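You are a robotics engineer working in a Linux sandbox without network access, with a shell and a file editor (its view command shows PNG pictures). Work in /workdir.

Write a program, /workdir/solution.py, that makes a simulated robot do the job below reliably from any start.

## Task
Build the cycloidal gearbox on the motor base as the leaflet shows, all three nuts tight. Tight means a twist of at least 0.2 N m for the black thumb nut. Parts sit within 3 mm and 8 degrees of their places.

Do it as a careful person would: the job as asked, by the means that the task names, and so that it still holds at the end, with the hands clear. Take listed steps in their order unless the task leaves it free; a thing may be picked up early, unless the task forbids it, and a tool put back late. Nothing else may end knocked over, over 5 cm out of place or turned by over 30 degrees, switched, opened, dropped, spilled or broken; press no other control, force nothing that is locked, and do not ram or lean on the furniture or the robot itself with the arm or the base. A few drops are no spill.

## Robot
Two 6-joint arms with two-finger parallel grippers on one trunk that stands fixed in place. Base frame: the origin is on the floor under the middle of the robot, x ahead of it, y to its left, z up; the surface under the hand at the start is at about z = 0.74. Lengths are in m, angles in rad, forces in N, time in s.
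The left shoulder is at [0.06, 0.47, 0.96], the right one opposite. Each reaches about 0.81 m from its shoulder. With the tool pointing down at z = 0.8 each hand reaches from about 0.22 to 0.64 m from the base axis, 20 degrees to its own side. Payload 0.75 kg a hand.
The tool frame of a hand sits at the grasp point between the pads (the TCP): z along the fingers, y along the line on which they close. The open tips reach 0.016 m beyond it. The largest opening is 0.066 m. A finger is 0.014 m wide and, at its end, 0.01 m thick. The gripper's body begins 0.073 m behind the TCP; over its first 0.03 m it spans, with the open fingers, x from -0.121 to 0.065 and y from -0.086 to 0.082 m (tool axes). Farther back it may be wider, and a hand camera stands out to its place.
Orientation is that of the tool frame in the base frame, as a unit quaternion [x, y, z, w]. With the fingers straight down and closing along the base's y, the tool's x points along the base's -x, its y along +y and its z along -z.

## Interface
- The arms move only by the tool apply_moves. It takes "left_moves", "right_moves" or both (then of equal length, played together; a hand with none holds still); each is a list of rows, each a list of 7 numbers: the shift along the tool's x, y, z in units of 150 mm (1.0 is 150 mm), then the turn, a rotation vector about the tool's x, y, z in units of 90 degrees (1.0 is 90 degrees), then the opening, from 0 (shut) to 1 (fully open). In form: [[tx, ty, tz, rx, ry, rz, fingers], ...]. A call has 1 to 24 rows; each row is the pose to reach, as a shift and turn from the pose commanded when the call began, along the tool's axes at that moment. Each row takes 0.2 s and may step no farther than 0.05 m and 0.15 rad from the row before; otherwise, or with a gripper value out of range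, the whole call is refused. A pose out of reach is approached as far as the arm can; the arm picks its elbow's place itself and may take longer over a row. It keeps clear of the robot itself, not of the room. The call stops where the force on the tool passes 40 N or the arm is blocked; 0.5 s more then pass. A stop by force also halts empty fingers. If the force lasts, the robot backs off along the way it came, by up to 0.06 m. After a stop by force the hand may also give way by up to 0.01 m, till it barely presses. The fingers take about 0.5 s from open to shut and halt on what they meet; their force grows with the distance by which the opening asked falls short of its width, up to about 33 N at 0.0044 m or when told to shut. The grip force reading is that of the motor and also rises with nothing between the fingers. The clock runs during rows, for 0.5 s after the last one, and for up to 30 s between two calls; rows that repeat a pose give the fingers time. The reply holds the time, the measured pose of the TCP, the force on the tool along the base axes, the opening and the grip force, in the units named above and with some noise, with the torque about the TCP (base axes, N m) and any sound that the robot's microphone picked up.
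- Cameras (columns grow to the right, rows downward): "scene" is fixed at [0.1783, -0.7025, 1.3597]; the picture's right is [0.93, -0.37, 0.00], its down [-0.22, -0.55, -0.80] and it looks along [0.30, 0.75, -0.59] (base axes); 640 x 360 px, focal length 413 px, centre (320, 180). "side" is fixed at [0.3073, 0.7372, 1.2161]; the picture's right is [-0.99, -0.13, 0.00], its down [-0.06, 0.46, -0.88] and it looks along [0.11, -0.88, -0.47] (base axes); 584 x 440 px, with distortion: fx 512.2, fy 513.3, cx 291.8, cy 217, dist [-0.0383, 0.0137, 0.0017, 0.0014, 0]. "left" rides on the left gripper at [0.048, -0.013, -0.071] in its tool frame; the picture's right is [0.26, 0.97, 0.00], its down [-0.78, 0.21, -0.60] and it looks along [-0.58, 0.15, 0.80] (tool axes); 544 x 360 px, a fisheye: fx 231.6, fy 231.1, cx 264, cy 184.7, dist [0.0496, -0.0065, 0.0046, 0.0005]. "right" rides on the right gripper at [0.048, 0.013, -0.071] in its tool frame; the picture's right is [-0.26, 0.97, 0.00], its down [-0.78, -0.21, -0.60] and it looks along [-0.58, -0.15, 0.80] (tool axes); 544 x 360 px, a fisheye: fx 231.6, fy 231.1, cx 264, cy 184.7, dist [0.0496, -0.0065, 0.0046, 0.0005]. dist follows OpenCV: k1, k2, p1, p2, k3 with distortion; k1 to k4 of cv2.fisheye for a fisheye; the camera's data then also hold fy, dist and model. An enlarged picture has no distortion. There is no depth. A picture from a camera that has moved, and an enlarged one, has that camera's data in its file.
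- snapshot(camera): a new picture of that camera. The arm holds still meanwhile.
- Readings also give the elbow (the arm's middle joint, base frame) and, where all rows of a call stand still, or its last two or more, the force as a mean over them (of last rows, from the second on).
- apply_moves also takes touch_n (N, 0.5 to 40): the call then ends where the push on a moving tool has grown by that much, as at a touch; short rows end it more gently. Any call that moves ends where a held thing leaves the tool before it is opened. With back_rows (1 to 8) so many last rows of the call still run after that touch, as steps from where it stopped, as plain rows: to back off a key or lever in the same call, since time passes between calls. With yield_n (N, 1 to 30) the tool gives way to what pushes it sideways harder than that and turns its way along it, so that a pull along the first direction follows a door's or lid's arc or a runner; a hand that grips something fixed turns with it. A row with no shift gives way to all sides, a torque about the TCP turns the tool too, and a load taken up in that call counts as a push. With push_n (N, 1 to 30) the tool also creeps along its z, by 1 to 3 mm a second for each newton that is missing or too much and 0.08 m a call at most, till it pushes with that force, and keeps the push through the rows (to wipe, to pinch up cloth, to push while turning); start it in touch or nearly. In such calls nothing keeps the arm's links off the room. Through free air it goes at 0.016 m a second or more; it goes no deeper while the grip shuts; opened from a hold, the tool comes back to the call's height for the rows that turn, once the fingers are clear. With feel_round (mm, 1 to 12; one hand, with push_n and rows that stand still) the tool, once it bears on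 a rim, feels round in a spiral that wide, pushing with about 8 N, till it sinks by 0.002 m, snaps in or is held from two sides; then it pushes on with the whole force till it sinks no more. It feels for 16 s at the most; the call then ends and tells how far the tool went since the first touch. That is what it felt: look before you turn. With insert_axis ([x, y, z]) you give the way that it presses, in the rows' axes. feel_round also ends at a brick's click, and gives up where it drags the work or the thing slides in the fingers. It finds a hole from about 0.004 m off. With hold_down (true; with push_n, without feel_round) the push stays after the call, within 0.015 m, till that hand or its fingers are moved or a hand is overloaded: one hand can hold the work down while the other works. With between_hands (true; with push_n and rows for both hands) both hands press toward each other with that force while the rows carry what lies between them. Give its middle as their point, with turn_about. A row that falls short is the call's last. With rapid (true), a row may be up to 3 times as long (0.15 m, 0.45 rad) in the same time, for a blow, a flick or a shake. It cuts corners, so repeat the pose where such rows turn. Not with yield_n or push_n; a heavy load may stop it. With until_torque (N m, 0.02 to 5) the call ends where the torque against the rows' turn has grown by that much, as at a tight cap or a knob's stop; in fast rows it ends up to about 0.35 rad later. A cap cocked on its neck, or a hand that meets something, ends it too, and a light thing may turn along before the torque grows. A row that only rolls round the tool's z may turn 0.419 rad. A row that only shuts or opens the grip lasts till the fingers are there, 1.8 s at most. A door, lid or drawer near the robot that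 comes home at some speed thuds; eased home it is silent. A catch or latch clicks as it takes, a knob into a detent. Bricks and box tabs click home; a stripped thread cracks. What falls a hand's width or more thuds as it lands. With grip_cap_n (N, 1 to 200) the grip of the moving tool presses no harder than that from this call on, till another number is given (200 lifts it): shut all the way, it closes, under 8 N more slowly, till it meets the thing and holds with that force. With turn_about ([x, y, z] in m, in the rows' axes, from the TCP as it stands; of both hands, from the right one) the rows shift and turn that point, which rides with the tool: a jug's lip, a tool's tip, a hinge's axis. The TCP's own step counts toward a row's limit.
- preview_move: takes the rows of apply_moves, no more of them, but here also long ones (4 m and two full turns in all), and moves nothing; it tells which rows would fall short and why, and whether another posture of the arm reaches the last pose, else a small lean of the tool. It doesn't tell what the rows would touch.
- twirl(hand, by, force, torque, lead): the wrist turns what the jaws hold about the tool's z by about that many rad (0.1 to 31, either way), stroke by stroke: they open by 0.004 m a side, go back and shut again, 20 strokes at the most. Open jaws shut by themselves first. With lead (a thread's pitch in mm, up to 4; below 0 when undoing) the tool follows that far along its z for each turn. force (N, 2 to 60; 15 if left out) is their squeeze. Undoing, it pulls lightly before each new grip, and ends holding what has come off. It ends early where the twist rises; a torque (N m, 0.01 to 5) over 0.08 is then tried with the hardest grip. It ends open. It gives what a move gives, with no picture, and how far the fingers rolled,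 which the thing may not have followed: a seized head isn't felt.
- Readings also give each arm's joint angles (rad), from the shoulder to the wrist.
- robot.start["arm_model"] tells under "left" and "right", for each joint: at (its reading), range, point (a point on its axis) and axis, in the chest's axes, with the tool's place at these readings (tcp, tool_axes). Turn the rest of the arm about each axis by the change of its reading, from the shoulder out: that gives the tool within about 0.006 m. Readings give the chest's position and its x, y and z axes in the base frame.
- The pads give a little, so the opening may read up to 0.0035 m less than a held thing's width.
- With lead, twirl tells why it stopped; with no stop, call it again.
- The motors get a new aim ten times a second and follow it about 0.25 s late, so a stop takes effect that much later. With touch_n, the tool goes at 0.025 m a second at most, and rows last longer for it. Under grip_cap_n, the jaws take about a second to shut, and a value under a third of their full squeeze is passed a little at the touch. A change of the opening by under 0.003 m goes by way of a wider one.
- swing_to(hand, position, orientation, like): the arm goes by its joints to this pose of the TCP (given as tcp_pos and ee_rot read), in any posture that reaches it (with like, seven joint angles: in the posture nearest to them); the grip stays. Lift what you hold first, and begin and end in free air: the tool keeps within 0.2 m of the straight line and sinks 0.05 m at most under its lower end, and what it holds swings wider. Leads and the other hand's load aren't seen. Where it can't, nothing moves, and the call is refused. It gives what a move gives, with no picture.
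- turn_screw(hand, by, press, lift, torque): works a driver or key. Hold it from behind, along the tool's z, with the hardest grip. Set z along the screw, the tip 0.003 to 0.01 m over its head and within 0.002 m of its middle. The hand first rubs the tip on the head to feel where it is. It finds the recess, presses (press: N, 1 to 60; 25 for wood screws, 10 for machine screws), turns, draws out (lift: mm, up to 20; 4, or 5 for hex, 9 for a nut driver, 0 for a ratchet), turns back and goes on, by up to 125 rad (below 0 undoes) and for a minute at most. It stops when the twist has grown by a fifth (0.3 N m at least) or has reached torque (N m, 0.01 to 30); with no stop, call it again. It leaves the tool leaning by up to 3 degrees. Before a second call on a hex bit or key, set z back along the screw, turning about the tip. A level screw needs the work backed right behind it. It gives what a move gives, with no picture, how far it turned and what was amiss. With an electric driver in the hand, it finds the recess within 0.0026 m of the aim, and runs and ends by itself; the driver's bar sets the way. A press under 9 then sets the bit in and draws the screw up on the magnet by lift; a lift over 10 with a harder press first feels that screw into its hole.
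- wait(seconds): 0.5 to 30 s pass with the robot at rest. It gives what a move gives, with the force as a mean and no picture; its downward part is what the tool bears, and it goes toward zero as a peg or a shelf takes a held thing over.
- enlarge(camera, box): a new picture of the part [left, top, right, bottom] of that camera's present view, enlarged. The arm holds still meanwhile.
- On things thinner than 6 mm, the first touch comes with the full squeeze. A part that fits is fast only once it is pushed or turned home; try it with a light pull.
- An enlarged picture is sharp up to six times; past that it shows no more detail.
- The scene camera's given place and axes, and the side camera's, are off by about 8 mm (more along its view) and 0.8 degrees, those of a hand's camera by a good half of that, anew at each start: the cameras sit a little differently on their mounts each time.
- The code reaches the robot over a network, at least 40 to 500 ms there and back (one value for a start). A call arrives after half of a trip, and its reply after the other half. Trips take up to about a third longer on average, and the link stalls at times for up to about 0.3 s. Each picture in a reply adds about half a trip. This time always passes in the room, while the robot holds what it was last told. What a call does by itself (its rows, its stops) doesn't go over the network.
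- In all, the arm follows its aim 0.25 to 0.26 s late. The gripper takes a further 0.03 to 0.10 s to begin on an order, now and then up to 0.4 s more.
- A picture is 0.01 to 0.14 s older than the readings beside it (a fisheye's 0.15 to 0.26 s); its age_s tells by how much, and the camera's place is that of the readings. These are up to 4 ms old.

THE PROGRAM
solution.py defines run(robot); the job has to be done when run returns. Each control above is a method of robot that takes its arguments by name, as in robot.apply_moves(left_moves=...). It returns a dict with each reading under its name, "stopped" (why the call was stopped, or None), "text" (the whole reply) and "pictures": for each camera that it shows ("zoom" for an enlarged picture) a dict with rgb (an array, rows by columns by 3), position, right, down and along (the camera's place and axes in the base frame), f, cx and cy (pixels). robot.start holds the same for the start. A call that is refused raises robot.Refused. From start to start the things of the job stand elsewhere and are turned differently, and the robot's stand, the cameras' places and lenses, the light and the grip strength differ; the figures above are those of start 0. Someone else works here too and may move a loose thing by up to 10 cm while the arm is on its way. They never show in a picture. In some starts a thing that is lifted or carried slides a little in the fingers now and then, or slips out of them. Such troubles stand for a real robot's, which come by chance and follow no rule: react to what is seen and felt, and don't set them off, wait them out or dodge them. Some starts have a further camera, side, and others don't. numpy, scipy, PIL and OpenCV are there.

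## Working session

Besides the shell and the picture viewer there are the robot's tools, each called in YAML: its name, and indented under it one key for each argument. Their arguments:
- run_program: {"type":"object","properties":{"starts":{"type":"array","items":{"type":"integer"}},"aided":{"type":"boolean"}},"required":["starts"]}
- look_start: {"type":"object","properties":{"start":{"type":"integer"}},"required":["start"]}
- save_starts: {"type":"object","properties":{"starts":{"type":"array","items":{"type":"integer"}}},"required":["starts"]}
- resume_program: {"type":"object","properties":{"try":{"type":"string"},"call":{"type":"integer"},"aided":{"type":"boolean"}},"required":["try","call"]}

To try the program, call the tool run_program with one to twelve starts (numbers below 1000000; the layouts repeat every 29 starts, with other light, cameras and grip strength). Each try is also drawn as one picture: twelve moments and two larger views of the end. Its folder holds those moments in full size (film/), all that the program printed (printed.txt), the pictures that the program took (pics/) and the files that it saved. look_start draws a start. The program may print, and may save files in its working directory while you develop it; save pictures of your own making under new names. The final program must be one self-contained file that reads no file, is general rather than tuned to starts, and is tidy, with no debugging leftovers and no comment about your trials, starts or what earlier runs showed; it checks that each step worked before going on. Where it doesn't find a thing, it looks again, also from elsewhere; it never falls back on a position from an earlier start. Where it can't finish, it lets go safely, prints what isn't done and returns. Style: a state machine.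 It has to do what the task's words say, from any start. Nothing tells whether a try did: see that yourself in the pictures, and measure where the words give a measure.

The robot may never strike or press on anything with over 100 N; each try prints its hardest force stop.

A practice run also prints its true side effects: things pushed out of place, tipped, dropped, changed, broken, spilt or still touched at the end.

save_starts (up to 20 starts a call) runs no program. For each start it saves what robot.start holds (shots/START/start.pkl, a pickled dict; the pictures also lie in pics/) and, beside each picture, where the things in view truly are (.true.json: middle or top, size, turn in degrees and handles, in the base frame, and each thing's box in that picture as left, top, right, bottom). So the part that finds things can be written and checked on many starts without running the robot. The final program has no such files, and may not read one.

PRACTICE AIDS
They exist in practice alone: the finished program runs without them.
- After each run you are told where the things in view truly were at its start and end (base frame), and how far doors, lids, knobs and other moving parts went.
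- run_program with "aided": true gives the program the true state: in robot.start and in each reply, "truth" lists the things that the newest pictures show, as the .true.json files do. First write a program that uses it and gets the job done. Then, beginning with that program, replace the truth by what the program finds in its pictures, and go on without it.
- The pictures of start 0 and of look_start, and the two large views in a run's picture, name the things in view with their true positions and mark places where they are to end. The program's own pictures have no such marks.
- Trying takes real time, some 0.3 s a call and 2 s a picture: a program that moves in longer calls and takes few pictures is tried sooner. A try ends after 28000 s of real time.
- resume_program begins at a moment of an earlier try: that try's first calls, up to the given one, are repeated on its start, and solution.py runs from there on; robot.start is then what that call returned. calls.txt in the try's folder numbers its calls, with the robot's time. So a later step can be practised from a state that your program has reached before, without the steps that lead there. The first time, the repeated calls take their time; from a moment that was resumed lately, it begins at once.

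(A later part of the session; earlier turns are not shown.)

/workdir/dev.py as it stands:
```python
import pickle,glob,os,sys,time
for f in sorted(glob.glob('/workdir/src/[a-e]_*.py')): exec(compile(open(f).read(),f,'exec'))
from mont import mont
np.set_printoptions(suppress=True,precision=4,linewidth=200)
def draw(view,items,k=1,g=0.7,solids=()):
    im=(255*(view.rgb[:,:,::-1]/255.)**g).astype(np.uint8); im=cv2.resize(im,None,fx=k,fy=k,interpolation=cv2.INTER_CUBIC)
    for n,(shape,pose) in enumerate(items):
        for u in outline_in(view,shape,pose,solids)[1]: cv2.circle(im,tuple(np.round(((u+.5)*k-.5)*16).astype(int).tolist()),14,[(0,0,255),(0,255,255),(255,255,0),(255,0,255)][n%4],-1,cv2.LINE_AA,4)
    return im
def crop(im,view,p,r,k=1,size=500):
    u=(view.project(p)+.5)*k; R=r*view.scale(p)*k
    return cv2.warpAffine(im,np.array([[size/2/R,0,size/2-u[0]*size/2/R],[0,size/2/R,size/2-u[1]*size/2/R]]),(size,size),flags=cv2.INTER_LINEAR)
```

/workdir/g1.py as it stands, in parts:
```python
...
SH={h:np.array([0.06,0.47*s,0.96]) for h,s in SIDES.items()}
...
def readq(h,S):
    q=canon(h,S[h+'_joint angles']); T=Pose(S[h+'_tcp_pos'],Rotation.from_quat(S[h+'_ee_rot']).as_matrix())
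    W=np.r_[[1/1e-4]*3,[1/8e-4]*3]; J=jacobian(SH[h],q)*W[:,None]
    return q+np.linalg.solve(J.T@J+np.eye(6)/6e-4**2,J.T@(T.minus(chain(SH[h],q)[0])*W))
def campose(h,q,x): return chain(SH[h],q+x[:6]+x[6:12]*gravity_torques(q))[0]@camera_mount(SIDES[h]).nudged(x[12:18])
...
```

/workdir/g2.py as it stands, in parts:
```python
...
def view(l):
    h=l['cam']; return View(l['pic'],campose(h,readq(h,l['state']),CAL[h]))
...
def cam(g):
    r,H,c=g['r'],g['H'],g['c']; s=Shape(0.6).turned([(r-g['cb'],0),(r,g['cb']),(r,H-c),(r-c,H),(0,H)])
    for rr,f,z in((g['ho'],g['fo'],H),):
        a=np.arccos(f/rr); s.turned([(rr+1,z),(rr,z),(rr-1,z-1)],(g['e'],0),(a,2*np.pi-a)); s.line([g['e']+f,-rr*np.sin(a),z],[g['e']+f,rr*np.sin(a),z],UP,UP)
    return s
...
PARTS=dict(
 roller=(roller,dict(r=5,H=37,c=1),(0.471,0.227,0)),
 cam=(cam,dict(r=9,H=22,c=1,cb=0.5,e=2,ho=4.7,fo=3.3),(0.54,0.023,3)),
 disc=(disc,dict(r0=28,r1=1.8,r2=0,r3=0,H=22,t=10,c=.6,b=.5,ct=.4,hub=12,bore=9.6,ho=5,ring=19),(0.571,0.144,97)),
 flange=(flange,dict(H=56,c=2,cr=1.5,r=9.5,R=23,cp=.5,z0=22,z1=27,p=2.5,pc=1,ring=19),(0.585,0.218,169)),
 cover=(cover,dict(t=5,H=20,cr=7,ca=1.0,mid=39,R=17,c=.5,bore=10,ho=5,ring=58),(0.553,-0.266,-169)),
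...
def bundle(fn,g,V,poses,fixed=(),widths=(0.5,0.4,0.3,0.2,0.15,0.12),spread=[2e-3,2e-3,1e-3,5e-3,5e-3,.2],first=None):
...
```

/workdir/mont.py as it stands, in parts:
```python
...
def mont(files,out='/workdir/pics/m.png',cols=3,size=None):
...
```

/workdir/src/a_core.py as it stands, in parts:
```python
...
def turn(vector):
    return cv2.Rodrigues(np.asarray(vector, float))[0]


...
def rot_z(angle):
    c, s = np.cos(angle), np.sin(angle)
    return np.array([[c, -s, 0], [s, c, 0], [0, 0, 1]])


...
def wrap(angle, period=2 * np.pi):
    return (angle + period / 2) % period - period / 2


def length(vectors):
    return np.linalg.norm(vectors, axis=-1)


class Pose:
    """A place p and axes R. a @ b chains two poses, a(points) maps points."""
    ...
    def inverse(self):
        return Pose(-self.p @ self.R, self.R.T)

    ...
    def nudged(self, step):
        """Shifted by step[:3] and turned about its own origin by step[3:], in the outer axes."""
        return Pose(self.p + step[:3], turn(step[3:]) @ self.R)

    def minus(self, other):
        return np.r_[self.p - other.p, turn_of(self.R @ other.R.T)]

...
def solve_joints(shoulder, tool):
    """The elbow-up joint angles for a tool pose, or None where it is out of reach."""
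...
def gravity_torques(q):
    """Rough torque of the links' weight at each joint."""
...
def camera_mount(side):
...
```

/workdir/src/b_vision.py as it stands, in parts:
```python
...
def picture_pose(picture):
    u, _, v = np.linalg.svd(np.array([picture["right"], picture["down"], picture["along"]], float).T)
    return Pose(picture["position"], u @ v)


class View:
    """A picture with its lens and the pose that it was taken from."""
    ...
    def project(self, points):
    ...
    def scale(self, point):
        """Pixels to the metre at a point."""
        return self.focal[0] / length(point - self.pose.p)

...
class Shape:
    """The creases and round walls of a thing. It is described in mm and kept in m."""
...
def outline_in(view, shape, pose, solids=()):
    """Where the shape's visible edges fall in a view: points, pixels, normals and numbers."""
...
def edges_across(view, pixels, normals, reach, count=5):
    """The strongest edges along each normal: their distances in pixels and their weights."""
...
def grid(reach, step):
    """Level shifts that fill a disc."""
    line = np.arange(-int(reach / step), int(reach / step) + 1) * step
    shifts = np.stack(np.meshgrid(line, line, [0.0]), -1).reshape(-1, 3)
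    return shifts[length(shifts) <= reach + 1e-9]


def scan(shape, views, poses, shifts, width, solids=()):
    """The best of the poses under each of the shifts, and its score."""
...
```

View /workdir/pics/a.png

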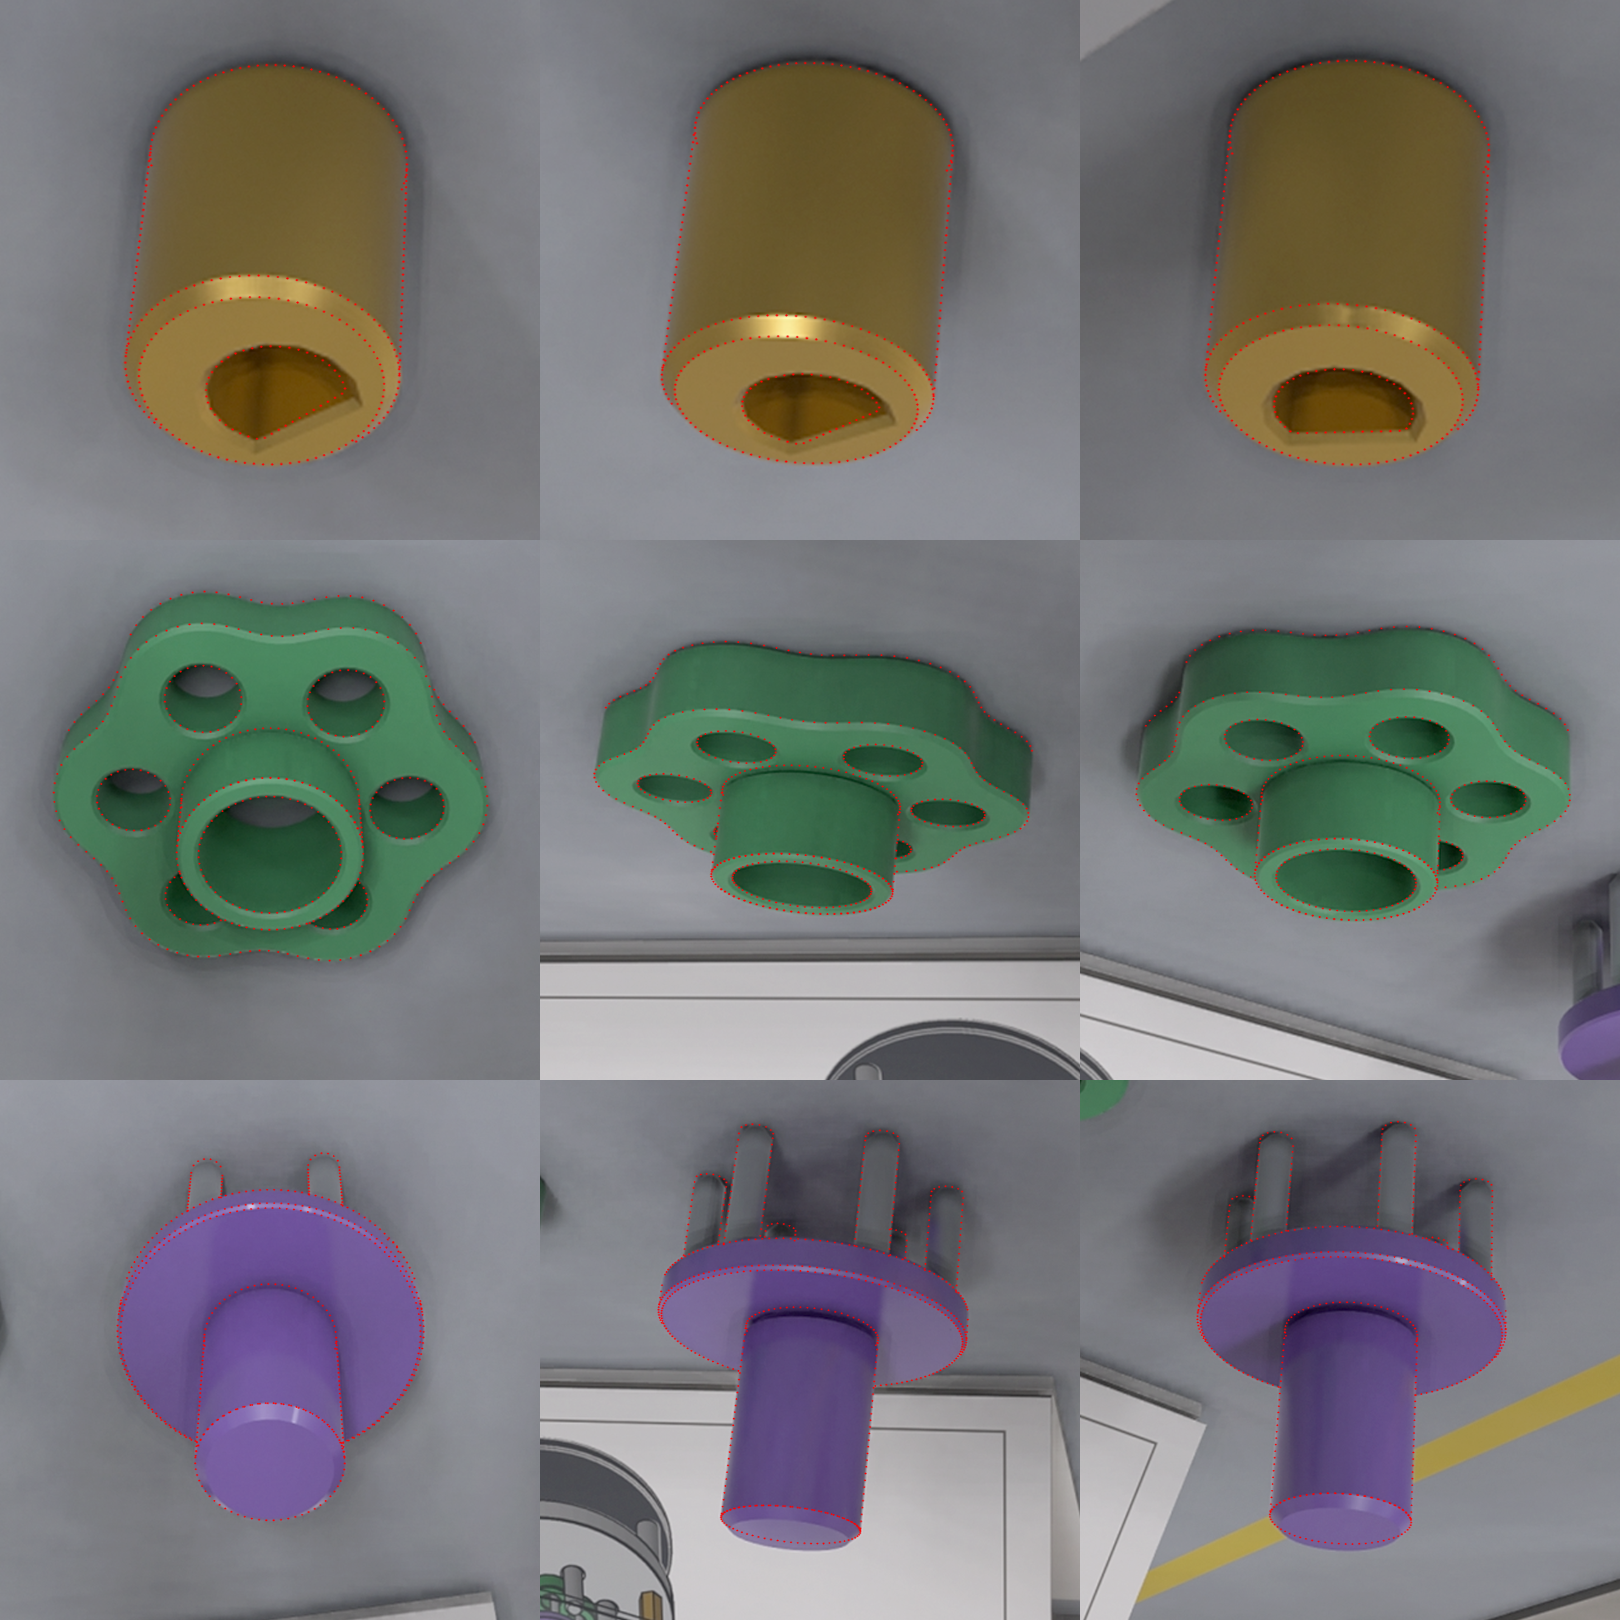

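```bash
cd /workdir; grep -i "base" runs/005_start0/*.txt | head -5; cat > g3.py <<'E'
from g1 import *
L,M=pickle.load(open('runs/005_start0/log.pkl','rb')); PS,G=pickle.load(open('ps5.pkl','rb')); print(G)
D=[]
for l,(R,t,_) in zip(L,PS):
    D.append((l['cam'],readq(l['cam'],l['state']),picture_pose(l['pic']).inverse()@Pose(t,R),l['tag']))
def run(free,h):
    names=['off']*6+['comp']*6+['mt']*3+['mr']*3+['bx','by','byaw','bz','scale','tx','ty','grav0']
    sig=np.array([.2]*6+[.1]*6+[.02]*3+[.03]*3+[.02,.02,.03,.02,.05,.03,.03,1]); m=np.array([n in free or n in('off','mt','mr') for n in names])
    def full(y): x=np.zeros(len(m)); x[m]=y; return x
    def res(y):
        x=full(y); B=Pose([0.405+x[18],-0.02+x[19],0.802+x[21]],turn([x[23],x[24],x[20]])); o=[]
        for hh,q,mm,_ in D:
            if hh!=h: continue
            e=(campose(h,q,x[:18])@Pose(mm.p*(1+x[22]),mm.R)).minus(B); o.append(np.r_[e[:3]*1e3,e[3:]*200])
        return np.array(o)
    f=least_squares(lambda y:np.r_[res(y).ravel(),y/sig[m]*.2],np.zeros(m.sum()),loss='soft_l1',f_scale=0.5); r=res(f.x); x=full(f.x)*1e3
    print(h,free,'cost %.1f'%f.cost,r.std(0).round(2),'\n    off',x[:6].round(1),'comp',x[6:12].round(1),'mount',x[12:18].round(1),'base',x[18:].round(1))
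for h in SIDES:
  for free in ([],['comp'],['scale'],['bz'],['bx','by'],['comp','scale'],['comp','bz'],['comp','bx','by'],['comp','scale','bz'],['comp','bx','by','bz','scale'],['comp','bx','by','bz','scale','tx','ty']): run(free,h)
E
python3 g3.py
```

```text
{'R': 0.068, 'ring': 0.033, 'ho': np.float64(0.006336204166940578), 'hi': np.float64(0.0051508367930720505), 'hd': np.float64(0.0015188240118196206), 'hph': -1.5707963267948966, 'post': np.float64(0.05801436799752144), 'hex': np.float64(0.005849073986935568), 'hexz': np.float64(0.02742841469508625), 'stud': np.float64(0.0029374852368495353), 'top': 0.045, 'hexph': np.float64(-0.004830151972380281), 'th': np.float64(0.013709448161116246), 'ch': np.float64(0.0008314564071171431), 'footz': np.float64(-0.061544745065961796), 'footR': np.float64(0.06782986482568706)}
left [] cost 21.1 [0.42 0.69 0.66 0.23 0.49 0.17] 
    off [ 21.8  11.3 -12.6 -29.1  43.5 100.2] comp [0. 0. 0. 0. 0. 0.] mount [ 2.6 -1.7 -9.9  3.2  5.   2.3] base [0. 0. 0. 0. 0. 0. 0. 0.]
left ['comp'] cost 13.4 [0.24 0.62 0.24 0.31 0.53 0.16] 
    off [ 21.1  29.  -16.  -27.7  40.5  99.4] comp [  0.   -1.4   0.2 -19.6   4.3  -0. ] mount [  3.   -1.7 -11.9   3.8   4.    2.3] base [0. 0. 0. 0. 0. 0. 0. 0.]
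left ['scale'] cost 20.3 [0.42 0.79 0.59 0.23 0.49 0.17] 
    off [ 21.6  11.1 -11.8 -29.   42.9 100. ] comp [0. 0. 0. 0. 0. 0.] mount [  2.9  -1.6 -11.    3.2   4.9   2.3] base [0. 0. 0. 0. 5. 0. 0. 0.]
left ['bz'] cost 20.3 [0.44 0.59 0.7  0.23 0.51 0.19] 
    off [ 22.1  11.3  -4.9 -29.2  36.3 100.9] comp [0. 0. 0. 0. 0. 0.] mount [ 2.8 -1.8 -6.5  3.2  4.5  2.3] base [ 0.   0.   0.  -5.6  0.   0.   0.   0. ]
left ['bx', 'by'] cost 5.6 [0.2  0.2  0.22 0.12 0.4  0.14] 
    off [  6.4  -1.4   4.2 -27.2  39.9  85.2] comp [0. 0. 0. 0. 0. 0.] mount [ 3.4 -3.  -8.4  1.9  4.5  2.1] base [-9.4 -2.2  0.   0.   0.   0.   0.   0. ]
left ['comp', 'scale'] cost 13.4 [0.25 0.61 0.24 0.31 0.54 0.16] 
    off [ 21.1  29.7 -18.2 -27.7  40.6  99.4] comp [  0.   -1.5   0.7 -19.7   3.9  -0. ] mount [  3.   -1.7 -11.7   3.8   4.    2.3] base [ 0.   0.   0.   0.  -0.9  0.   0.   0. ]
left ['comp', 'bz'] cost 12.6 [0.31 0.53 0.23 0.34 0.51 0.17] 
    off [ 21.6  27.1 -10.1 -28.3  34.2 100.3] comp [-0.  -1.3  0.6 -5.9 10.9  0. ] mount [ 3.2 -1.9 -7.2  3.4  3.3  2.3] base [ 0.  0.  0. -6.  0.  0.  0.  0.]
left ['comp', 'bx', 'by'] cost 5.2 [0.2  0.15 0.2  0.14 0.4  0.14] 
    off [  6.4   3.6  -4.8 -27.2  40.6  85. ] comp [ 0.  -0.3  1.4  4.6  3.   0. ] mount [ 3.4 -3.  -8.5  2.   4.3  2.1] base [-9.1 -2.6  0.   0.   0.   0.   0.   0. ]
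left ['comp', 'scale', 'bz'] cost 12.6 [0.32 0.52 0.22 0.34 0.51 0.17] 
    off [ 21.7  27.6 -11.5 -28.3  34.3 100.3] comp [-0.  -1.4  0.9 -6.  10.6  0. ] mount [ 3.2 -1.9 -7.1  3.4  3.3  2.3] base [ 0.   0.   0.  -6.  -0.7  0.   0.   0. ]
left ['comp', 'bx', 'by', 'bz', 'scale'] cost 5.2 [0.2  0.15 0.2  0.13 0.4  0.14] 
    off [  6.4   3.1  -4.7 -27.2  41.   85. ] comp [-0.  -0.3  1.3  4.1  2.5  0. ] mount [ 3.4 -3.  -8.8  2.   4.3  2.1] base [-9.1 -2.5  0.   0.5  0.   0.   0.   0. ]
left ['comp', 'bx', 'by', 'bz', 'scale', 'tx', 'ty'] cost 4.2 [0.14 0.12 0.19 0.13 0.37 0.15] 
    off [  7.8 -12.8  10.6 -24.8  41.2  86.1] comp [-0.   0.1 -1.8 -0.6  2.3  0. ] mount [ 3.6 -3.  -9.1  1.5  4.5  2.1] base [-7.2 -2.5  0.   6.8  2.4 -6.4 -8.9  0. ]
right [] cost 8.8 [0.25 0.24 0.27 0.33 0.35 0.16] 
    off [-15.9  -0.5  -1.4  34.8  18.1  42.1] comp [0. 0. 0. 0. 0. 0.] mount [-4.  -5.9  4.4 -5.2  0.9  1.5] base [0. 0. 0. 0. 0. 0. 0. 0.]
right ['comp'] cost 7.8 [0.25 0.26 0.22 0.29 0.34 0.15] 
    off [-15.8   2.4  -4.5  34.5  18.6  42. ] comp [-0.  -0.2  0.7  8.6 -4.3  0. ] mount [-4.  -5.9  4.  -5.5 -0.2  1.5] base [0. 0. 0. 0. 0. 0. 0. 0.]
right ['scale'] cost 8.3 [0.21 0.26 0.24 0.33 0.34 0.16] 
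    off [-15.6   0.1  -1.4  34.6  17.8  42.4] comp [0. 0. 0. 0. 0. 0.] mount [-3.8 -5.9  3.5 -5.4  0.5  1.5] base [0.  0.  0.  0.  2.7 0.  0.  0. ]
right ['bz'] cost 8.8 [0.24 0.25 0.26 0.33 0.35 0.15] 
    off [-15.9  -0.6  -2.5  34.7  19.3  42.1] comp [0. 0. 0. 0. 0. 0.] mount [-4.  -5.8  4.  -5.3  0.9  1.5] base [0.  0.  0.  0.7 0.  0.  0.  0. ]
right ['bx', 'by'] cost 5.8 [0.15 0.14 0.2  0.24 0.37 0.16] 
    off [-8.5 -0.3 -0.2 34.4 18.5 49. ] comp [0. 0. 0. 0. 0. 0.] mount [-3.3 -5.7  4.  -5.  -1.3  1.6] base [-3.8  1.5  0.   0.   0.   0.   0.   0. ]
right ['comp', 'scale'] cost 7.7 [0.24 0.27 0.23 0.28 0.34 0.15] 
    off [-15.7   1.3   0.9  34.6  18.2  42.1] comp [-0.  -0.1 -0.5  7.9 -3.   0. ] mount [-3.9 -5.9  3.5 -5.3 -0.2  1.5] base [0.  0.  0.  0.  2.1 0.  0.  0. ]
right ['comp', 'bz'] cost 7.7 [0.25 0.27 0.22 0.28 0.34 0.14] 
    off [-16.    2.3  -5.   34.6  20.   41.9] comp [-0.  -0.2  0.5  7.2 -5.8  0. ] mount [-4.  -5.8  3.3 -5.3 -0.1  1.4] base [0.  0.  0.  1.1 0.  0.  0.  0. ]
right ['comp', 'bx', 'by'] cost 5.4 [0.17 0.15 0.2  0.22 0.34 0.14] 
    off [-9.9 -5.5  3.4 34.6 18.7 47.4] comp [-0.   0.3 -0.1  8.1 -1.2  0. ] mount [-3.3 -5.6  4.5 -4.7 -1.6  1.6] base [-3.6  0.6  0.   0.   0.   0.   0.   0. ]
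right ['comp', 'scale', 'bz'] cost 7.6 [0.23 0.27 0.24 0.27 0.34 0.14] 
    off [-15.8   1.3  -0.1  34.8  19.4  42. ] comp [-0.  -0.1 -0.5  6.8 -4.4  0. ] mount [-3.9 -5.8  3.  -5.2 -0.1  1.5] base [0.  0.  0.  0.9 1.9 0.  0.  0. ]
right ['comp', 'bx', 'by', 'bz', 'scale'] cost 5.0 [0.15 0.14 0.2  0.21 0.33 0.15] 
    off [-9.6 -5.8  5.9 35.  21.  47.7] comp [-0.   0.3 -1.3  4.6 -2.9 -0. ] mount [-3.2 -5.5  2.9 -4.3 -1.5  1.6] base [-3.8  0.8  0.   2.   1.3  0.   0.   0. ]
right ['comp', 'bx', 'by', 'bz', 'scale', 'tx', 'ty'] cost 4.8 [0.15 0.14 0.18 0.2  0.32 0.14] 
    off [-10.1  -6.1   1.6  32.9  21.2  47.5] comp [-0.   0.2 -0.2  2.4 -5.4  0. ] mount [-3.2 -5.4  2.6 -3.7 -1.5  1.6] base [-3.   0.3  0.   2.9  0.8 -0.9 -2.6  0. ]
```

```bash
cd /workdir; cat > g4.py <<'E'
from g1 import *
rows={(j,s):[] for j in range(6) for s in(1,-1)}
for run in('005','007'):
  L,M=pickle.load(open(f'runs/{run}_start0/log.pkl','rb')); prev={}
  for m in M:
    if 'state' not in m: continue
    h=m['h']; q=readq(h,m['state']); c=solve_joints(SH[h],Pose(*m['cmd']))
    if c is None: continue
    c=q+wrap(c-q)
    if h in prev and m['kind']=='goq':
        d=q-prev[h]
        for j in range(6):
            if abs(d[j])>0.01 and abs(c[j]-q[j])<0.07: rows[j,int(np.sign(d[j]))].append((gravity_torques(q)[j],(c-q)[j]*1e3,h=='left',abs(d[j])))
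    prev[h]=q
for k,r in rows.items():
    r=np.array(r); A=np.c_[np.ones(len(r)),r[:,0] if k[0] in(1,2,4) else 0*r[:,0],r[:,2]-.5]; x=np.linalg.lstsq(A,r[:,1],rcond=None)[0]; print(k,len(r),x.round(1),(r[:,1]-A@x).std().round(1),'tau',r[:,0].min().round(2),r[:,0].max().round(2),'mean',r[:,1].mean().round(1), 'small',r[r[:,3]<.08,1].mean().round(1))
E
python3 g4.py; python3 g2.py roller cover nut
```

```text
(0, 1) 45 [ 1.7  0.  -1.9] 3.9 tau 0.0 0.0 mean 1.8 small 2.3
(0, -1) 46 [-2.3  0.   0.4] 3.8 tau 0.0 0.0 mean -2.2 small -2.0
(1, 1) 63 [29.4 -2.7  2.3] 9.2 tau 5.21 10.29 mean 6.1 small 9.7
(1, -1) 48 [18.7 -6.   5.5] 12.4 tau 3.03 9.71 mean -24.6 small -28.0
(2, 1) 72 [17.1 -1.1  5.6] 8.2 tau 2.02 4.27 mean 13.1 small 12.8
(2, -1) 51 [-56.8  14.7   7.8] 12.6 tau 3.36 4.32 mean 2.2 small 4.9
(3, 1) 56 [2.5 0.  9.7] 13.6 tau -0.43 0.45 mean 3.2 small 1.6
(3, -1) 49 [-4.1  0.   6. ] 13.5 tau -0.45 0.42 mean -3.9 small -5.5
(4, 1) 58 [ -0.6 -40.2  -1.1] 13.3 tau -0.6 0.49 mean -1.1 small -7.1
(4, -1) 67 [ -6.2 -24.6  -4.3] 10.0 tau -0.59 0.49 mean -9.1 small -7.7
(5, 1) 53 [ 2.7  0.  -1.5] 13.6 tau -0.0 0.0 mean 2.7 small 5.0
(5, -1) 57 [-6.9  0.  -6.2] 10.0 tau -0.0 0.0 mean -7.1 small -7.8
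roller [0.4689 0.2291 0.74  ] 0.0 0.5010071050925333
{'r': 4.91, 'H': 33.79, 'c': -0.06} score 0.74
    [ 0.2885 -0.157   0.3752 -0.3249  0.6606  1.2395] 0.1
    [-4.0908  2.4109 -1.1394  5.5201 -2.7259  4.5298] 0.3
cover [ 0.5509 -0.2632  0.74  ] -79.0 0.23138436335151327
{'t': 5.47, 'H': 19.97, 'cr': 4.49, 'ca': 4.28, 'mid': 40.49, 'R': 12.05, 'c': 0.06, 'bore': 11.97, 'ho': 2.55, 'ring': 59.24} score 0.25
    [-2.1276  2.4036 -0.3839  1.0383  1.2426 11.5253] -78.3
    [-1.8297  1.9941  0.1973 -0.3392 -0.5489 24.2564] -77.6
    [ -0.135    2.0707   0.3643   1.0402  -0.7549 -10.1627] -79.6
    [-2.9673  5.0612 -0.2427 -0.4393 -0.0916 51.4888] -76.0
    [-1.8823  2.7677 -0.2142 -1.2278  0.5495 -2.8436] -79.2
nut [ 0.4056 -0.1484  0.74  ] 0.0 0.7486119029286143
{'R': 12.68, 'H': 15.86, 'c': 0.03, 'r': 7.27, 'z0': 6.35, 'ho': 3.34} score 0.82
    [ 0.3121  0.7391 -0.4428 -0.9641  3.1129  1.0813] 0.1
    [ -0.3874  -0.5613   0.6853   2.3675  -5.2366 -10.2175] -0.6
    [ 0.0077  0.8011 -0.0027 -0.9392  0.5181 -0.0148] -0.0
```

View /workdir/pics/a.png

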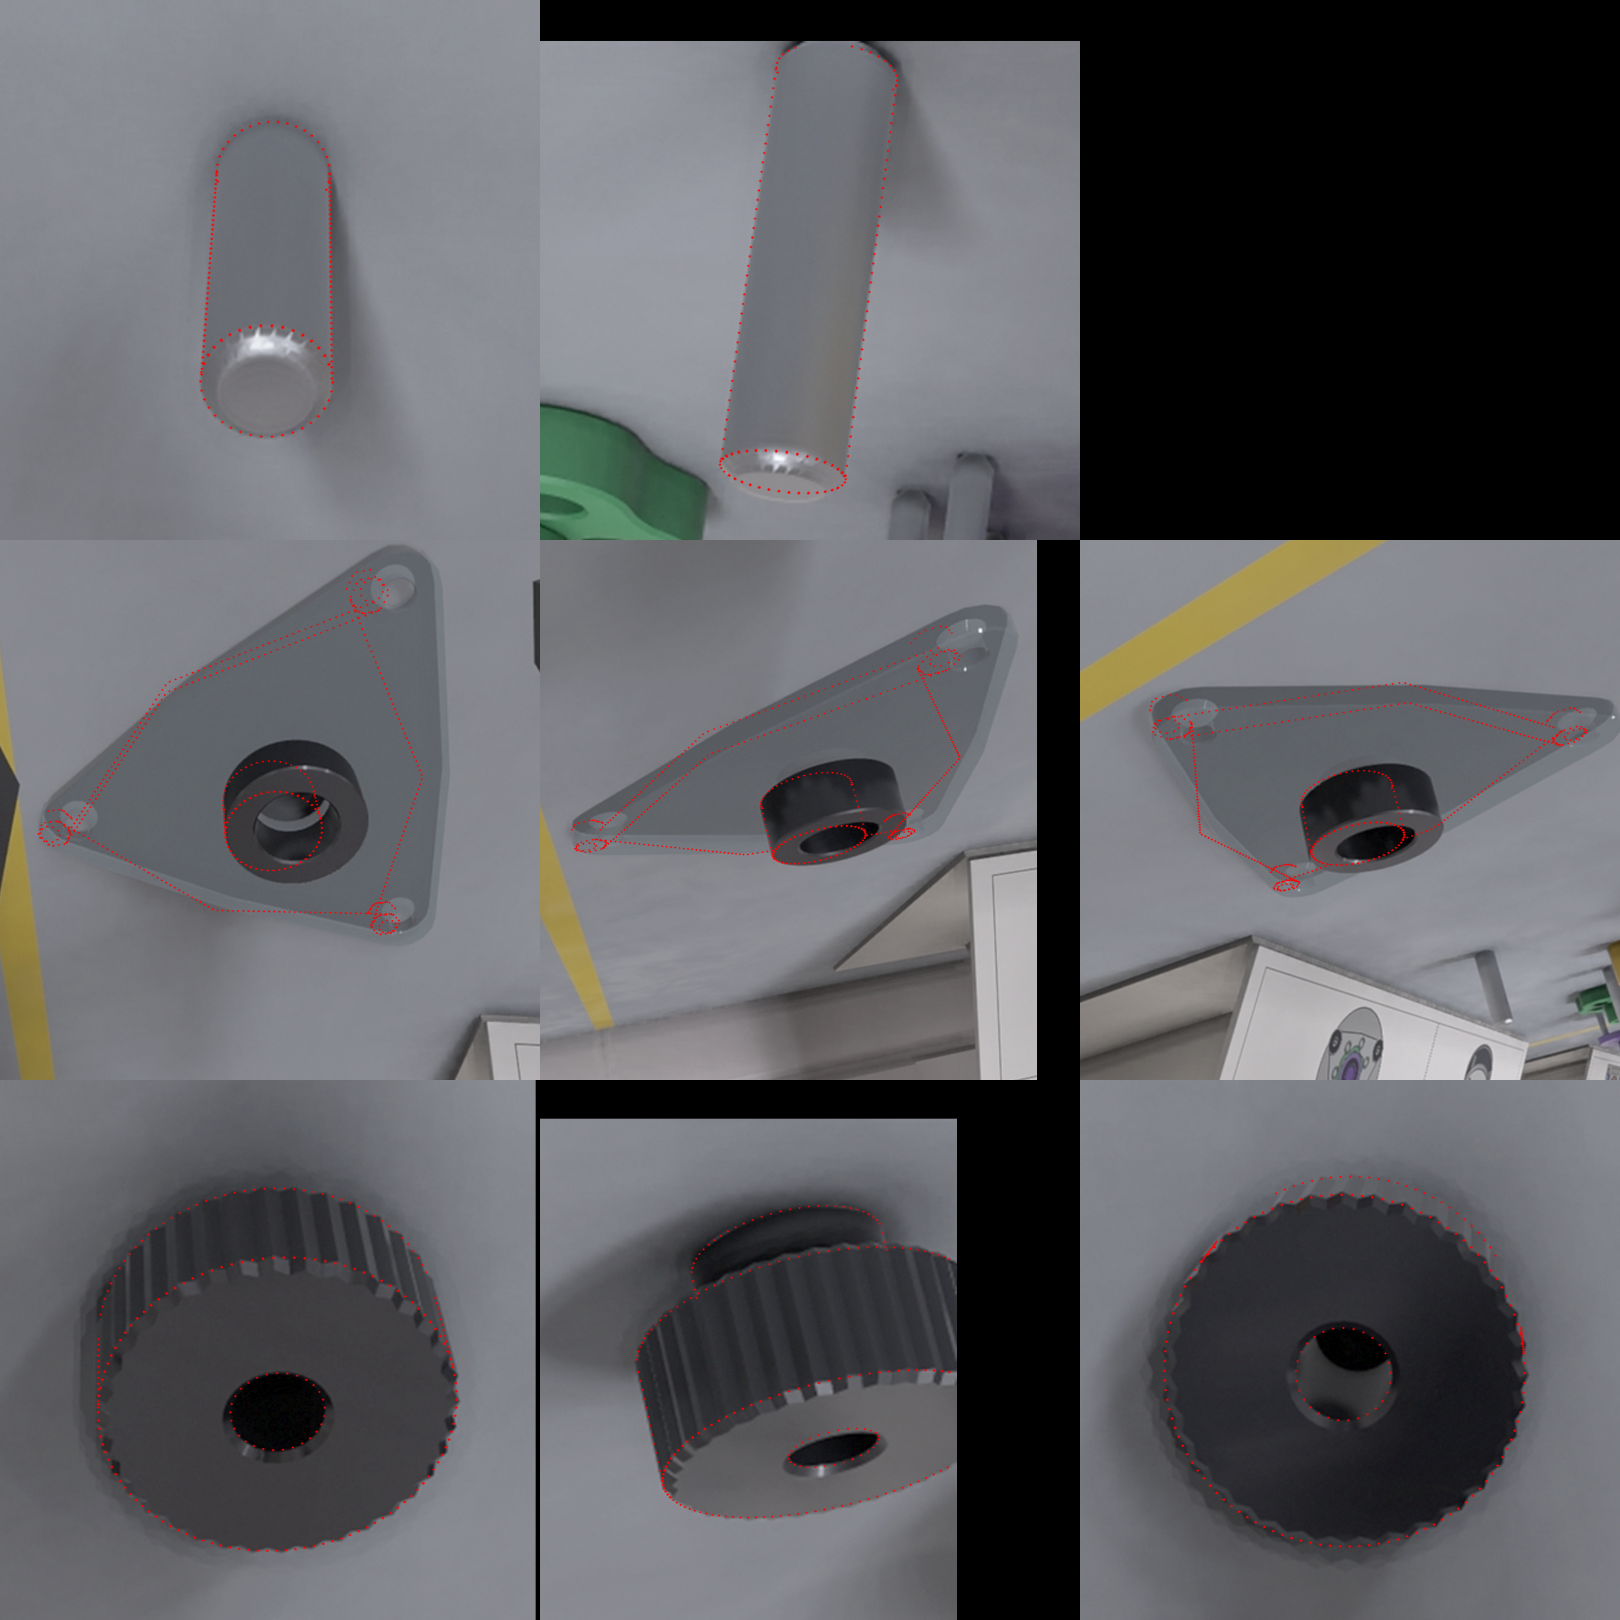

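```bash
cd /workdir; cat > g5.py <<'E'
from g2 import *
fn,g,(x,y,yaw)=PARTS['cover']; V=[view(l) for l in L if l['tag']=='cover']; g.update(R=17.5,bore=10.3,mid=40,cr=8,ho=5.2,t=5); s=fn(g)
p,sc=scan(s,V,[Pose([x,y,TABLE],rot_z(np.radians(yaw+d))) for d in range(80,100,2)],grid(0.016,0.001),0.0005); print(p.p,np.degrees(p.yaw),sc)
ps=[Fit(s,[v],p,[1e-3,1e-3,3e-4,2e-3,2e-3,.05],(1,.7)).pose for v in V]
ps=bundle(fn,g,V,ps,fixed=('c',),widths=(1,.8,.6,.5,.4,.3,.3,.3),spread=[2e-3,2e-3,1e-3,3e-3,3e-3,.2],first=[p]*len(V))
mont([draw(v,[(fn(g),p)],1.5) for v,p in zip(V,ps)][:5:],'pics/a.png',2)
mont([draw(v,[(fn(g),p)],1.5,0.8) for v,p in [(V[i],ps[i]) for i in(0,1,3,4)]],'pics/a.png',2)
E
python3 g5.py
```

```text
[ 0.547 -0.255  0.74 ] -79.0 0.5514280099331853
{'t': 5.91, 'H': 19.57, 'cr': 8.9, 'ca': 0.73, 'mid': 41.39, 'R': 17.72, 'c': 0.5, 'bore': 10.27, 'ho': 3.75, 'ring': 57.47} score 0.72
    [ 0.2973 -0.1061  0.3901  0.4007  2.6092 -1.2401] -79.1
    [ 1.8614 -0.7856 -0.1838 -3.5876 -0.1812  1.0188] -78.9
    [ 1.3261 -0.2229 -0.1675 -3.0714 -1.5716 -2.2259] -79.1
    [ 0.7074  0.2698 -1.0069  1.0788  1.9506 -1.1616] -79.1
    [-0.001   0.5432  0.8004  2.2958  4.4827 -3.5211] -79.2
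```

View /workdir/pics/a.png

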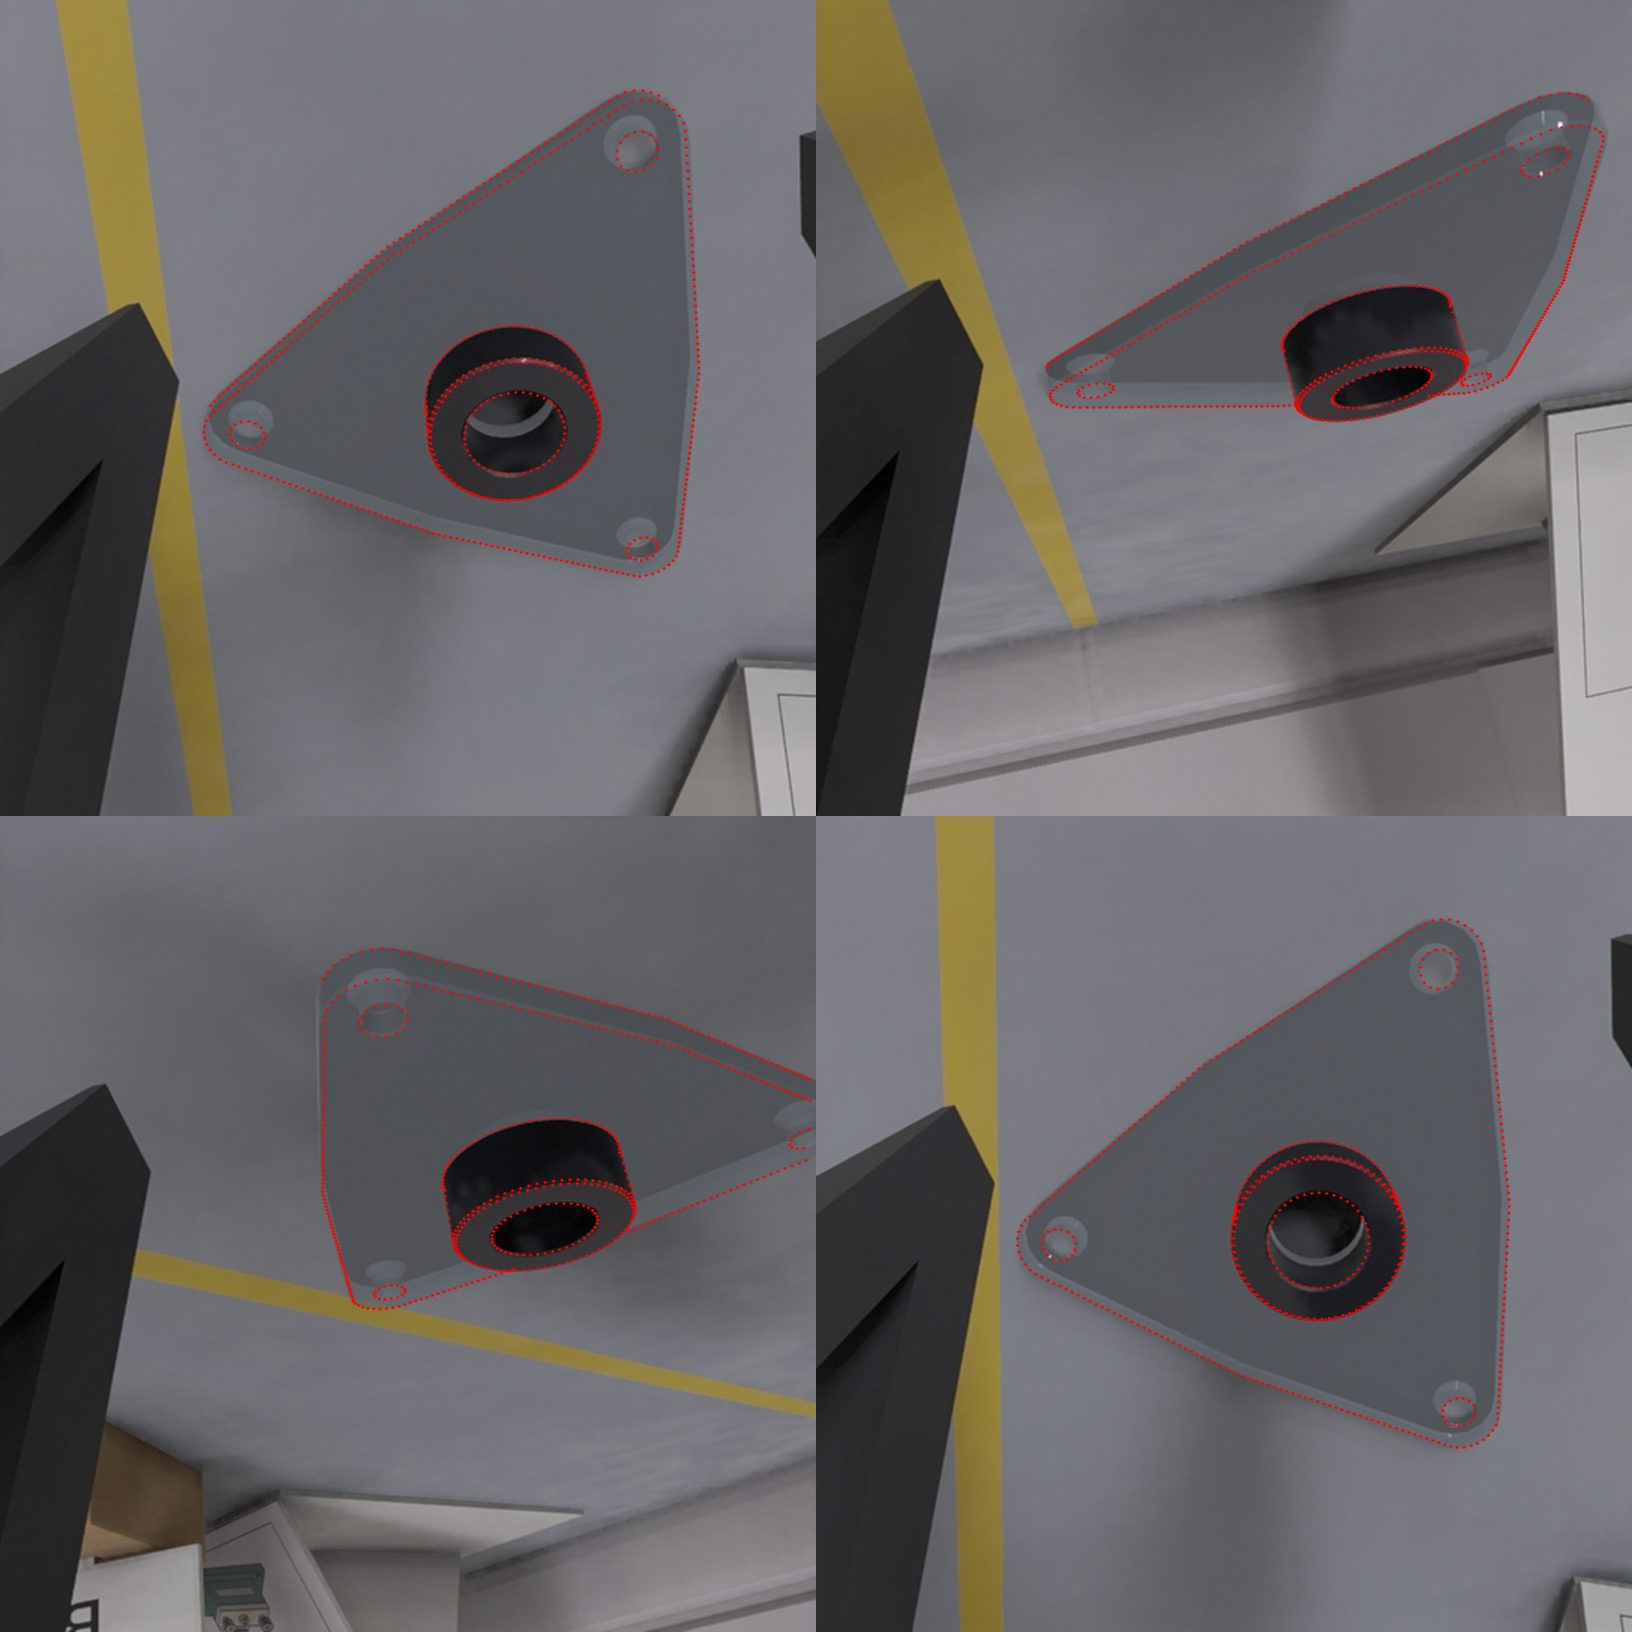

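```bash
cd /workdir; cat > g6.py <<'E'
from g2 import *
x=CAL['right']; cam=camera_mount(-1).nudged(x[12:18])
def ray(i,u):
    v=View(L[i]['pic'],cam); d=np.r_[((np.array(u)+.5)/1.5-.5-v.centre)/v.focal,1]; return cam.R@d/length(d)
def tri(s,obs):
    A=np.zeros((3,3));b=np.zeros(3)
    for i,u in obs:
        w=L[i]['state']['right_width']; d=ray(i,u); P=np.eye(3)-np.outer(d,d); A+=P; b+=P@(cam.p-[0,s*w/2,0])
    p=np.linalg.solve(A,b); return p*1e3
print('LA',tri(-1,[(28,(183,307)),(32,(323,271))]),'LB',tri(-1,[(28,(212,365)),(32,(347,334))]),'L notch',tri(-1,[(28,(153,429)),(32,(311,392))]))
print('RA',tri(1,[(28,(687,181)),(32,(522,222))]),'RB',tri(1,[(28,(687,255)),(32,(533,291))]),'R notch',tri(1,[(28,(762,290)),(32,(570,335))]))
E
python3 g6.py
```

```text
LA [ 7.5199 -0.1315 17.2077] LB [-1.6513  0.2777 16.0949] L notch [ 1.472  -1.9513 -1.2576]
RA [ 7.7229 -0.2642 16.5078] RB [-2.357  -0.3457 16.984 ] R notch [ 1.7116  1.4108 -1.5228]
```

```bash
cd /workdir; df -h . | tail -1; du -sh runs; ls runs/007_start0/pics | head -8; cat runs/007_start0/pics/$(ls runs/007_start0/pics | grep json | sed -n 7p); head -12 runs/007_start0/calls.txt | cut -c1-200; python3 -c "
import pickle,cv2,glob,numpy as np
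L,M=pickle.load(open('runs/007_start0/log.pkl','rb'))
fs=sorted(glob.glob('runs/007_start0/pics/*zoom*.png')+glob.glob('runs/007_start0/pics/*zoom*.jpg')); print(len(fs),fs[:2]); print(abs(cv2.imread(fs[0])[:,:,::-1].astype(int)-L[0]['pic']['rgb']).max(), {k:v for k,v in L[0]['pic'].items() if k!='rgb'},{k:v for k,v in L[27]['pic'].items() if k!='rgb'})"
```

```text
/dev/vda        252G  1.7G   80G   3% /
203M	runs
000_left.json
000_left.png
000_right.json
000_right.png
000_scene.json
000_scene.png
000_side.json
000_side.png
{"position": [0.3995, 0.0448, 0.8508], "right": [-0.532, 0.837, -0.1283], "down": [0.2982, 0.3269, 0.8968], "along": [0.7926, 0.4388, -0.4234], "f": 1302.2, "cx": 242.5, "cy": 320.6, "age_s": 0.187}1 2.5 s apply_moves
2 4.1 s apply_moves
3 5.5 s apply_moves
4 5.6 s enlarge
5 7.3 s apply_moves
6 8.8 s apply_moves
7 8.9 s enlarge
8 10.9 s apply_moves
9 12.4 s apply_moves
10 12.4 s enlarge
11 16.4 s apply_moves
12 17.9 s apply_moves
34 ['runs/007_start0/pics/005_zoom.png', 'runs/007_start0/pics/008_zoom.png']
0 {'position': array([0.4575, 0.1788, 0.9153]), 'right': array([ 0.3018,  0.9534, -0.0055]), 'down': array([ 0.7596, -0.2369,  0.6056]), 'along': array([ 0.5761, -0.1869, -0.7957]), 'f': 1195.9, 'cx': 266.5, 'cy': 314.1, 'age_s': 0.206} {'position': array([ 0.3538, -0.0882,  1.0205]), 'right': array([0.262 , 0.965 , 0.0022]), 'down': array([ 0.7772, -0.2123,  0.5923]), 'along': array([ 0.5721, -0.1535, -0.8057]), 'f': 231.6, 'cx': 264.0, 'cy': 184.7, 'fy': 231.1, 'dist': array([ 0.0496, -0.0065,  0.0046,  0.0005]), 'model': 'fisheye', 'age_s': 0.226}
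```

```bash
cd /workdir; cat > g7.py <<'E'
from g2 import *
x=CAL['right']; cam=camera_mount(-1).nudged(x[12:18])
def fingers(g,w):
    s=Shape(1.0); any_=np.array([1.,0,-1])
    for k in(1,-1):
        A=np.array([g['xa'],k*w/2,g['z']]); B=np.array([g['xb'],k*w/2,g['z']]); A2=A+[0,k*g['t'],0]
        s.line(A,B,any_,any_).line(B,B+g['len']*np.array([-g['kb'],k*g['ki'],-1]),any_,any_).line(A2,A2+25*np.array([g['kx'],k*g['ky'],-1]),any_,any_)
    return s
g=dict(xa=7.6,xb=-2,z=16.5,t=1.2,kb=0.6,ki=0.05,kx=0.1,ky=0.4,len=35)
idx=[28,30,32,34]; V=[View(L[i]['pic'],cam) for i in idx]; W=[L[i]['state']['right_width']*1e3 for i in idx]
def ray(v,u): d=np.r_[((np.array(u)+.5)/1.5-.5-v.centre)/v.focal,1]; d=cam.R@d; return d/length(d)
def line(s,obs):
    N=[];b=[]
    for i,u1,u2 in obs:
        n=np.cross(ray(V[i],u1),ray(V[i],u2)); N.append(n/length(n)); b.append(N[-1]@(cam.p*1e3-[0,s*W[i]/2,0]))
    N=np.array(N);b=np.array(b); return [np.r_[np.linalg.solve(N[:,:2],b-N[:,2]*z),z].round(1) for z in(16,-14)]
print('L back',line(-1,[(0,(212,365),(131,815)),(2,(347,334),(320,815))])); print('R back',line(1,[(0,(687,255),(815,460)),(2,(533,291),(773,815))]))
print('L out',line(-1,[(0,(176,309),(0,403)),(2,(316,273),(0,472))])); print('R out',line(1,[(0,(698,176),(815,181)),(2,(536,217),(815,260))]))
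E
python3 g7.py
```

```text
L back [array([-1.5,  0.4, 16. ]), array([-12.8,  -2.9, -14. ])]
R back [array([-2.9, -0.2, 16. ]), array([-17.1,   4.6, -14. ])]
L out [array([ 7.5, -2.6, 16. ]), array([ 14.5, -13.3, -14. ])]
R out [array([ 7.6,  2.7, 16. ]), array([ 13.1,  16.9, -14. ])]
```

```bash
cd /workdir; cat >> g7.py <<'E'
g.update(xa=7.6,xb=-2.1,z=16,t=2.4,kb=.42,ki=.12,kx=.21,ky=.42); keys=['xa','xb','t','kb','ki','kx','ky']; pose=Pose([0,0,.0005])
for wd in(1,.7,.5,.3,.2,.15,.15):
    rows=[]
    for v,w in zip(V,W):
        s=fingers(g,w); pts,px,nr,num=outline_in(v,s,pose); sg=max(.6,wd*MM*v.scale(pose.p)); pl,wt=edges_across(v,px,nr,int(3*sg)+2)
        sh=np.stack([((v.project(pts+1e-5*a)-px)*nr).sum(1)/1e-5 for a in np.eye(3)],1); J=np.c_[np.zeros((len(pts),7)),sh,np.cross(pts-pose.p,sh)]
        for j,k in enumerate(keys):
            g2=dict(g); g2[k]+=1e-5; J[:,j]=((pose(fingers(g2,w).creases[num,0])-pts)*sh).sum(1)/1e-5
        rows.append((J,pl,wt,np.full(len(pts),sg)))
    J,pl,wt,sg=(np.concatenate(c) for c in zip(*rows)); P=np.diag(1/np.square([2,2,2,.2,.2,.2,.2,1e-6,3e-3,3e-3,.01,1e-6,.01])); xx=np.zeros(13)
    for it in range(20):
        b=wt*np.exp(-.5*((pl-(J@xx)[:,None])/sg[:,None])**2); b/=b.sum(1,keepdims=True)+.1; S=J/(2*sg[:,None])**2
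        xx=np.linalg.solve((S*b.sum(1)[:,None]).T@J+P,S.T@(b*pl).sum(1))
    for j,k in enumerate(keys): g[k]+=xx[j]
    pose=pose.nudged(xx[7:])
print({k:round(float(v),3) for k,v in g.items()},pose.minus(Pose())*1e3,b.sum(1).mean(),((b*pl).sum(1)/b.sum(1).clip(.01)).std())
mont([draw(v,[(fingers(g,w),pose)],1.5) for v,w in zip(V,W)],'pics/a.png',2)
E
python3 g7.py
```

```text
L back [array([-1.5,  0.4, 16. ]), array([-12.8,  -2.9, -14. ])]
R back [array([-2.9, -0.2, 16. ]), array([-17.1,   4.6, -14. ])]
L out [array([ 7.5, -2.6, 16. ]), array([ 14.5, -13.3, -14. ])]
R out [array([ 7.6,  2.7, 16. ]), array([ 13.1,  16.9, -14. ])]
{'xa': 7.626, 'xb': -2.471, 'z': 16.0, 't': 1.725, 'kb': 0.334, 'ki': 0.09, 'kx': 0.204, 'ky': 0.428, 'len': 35.0} [-0.     -0.3119  1.4619 -1.8115  0.0008 -2.162 ] 0.8987461496368769 0.35188380535327035
```

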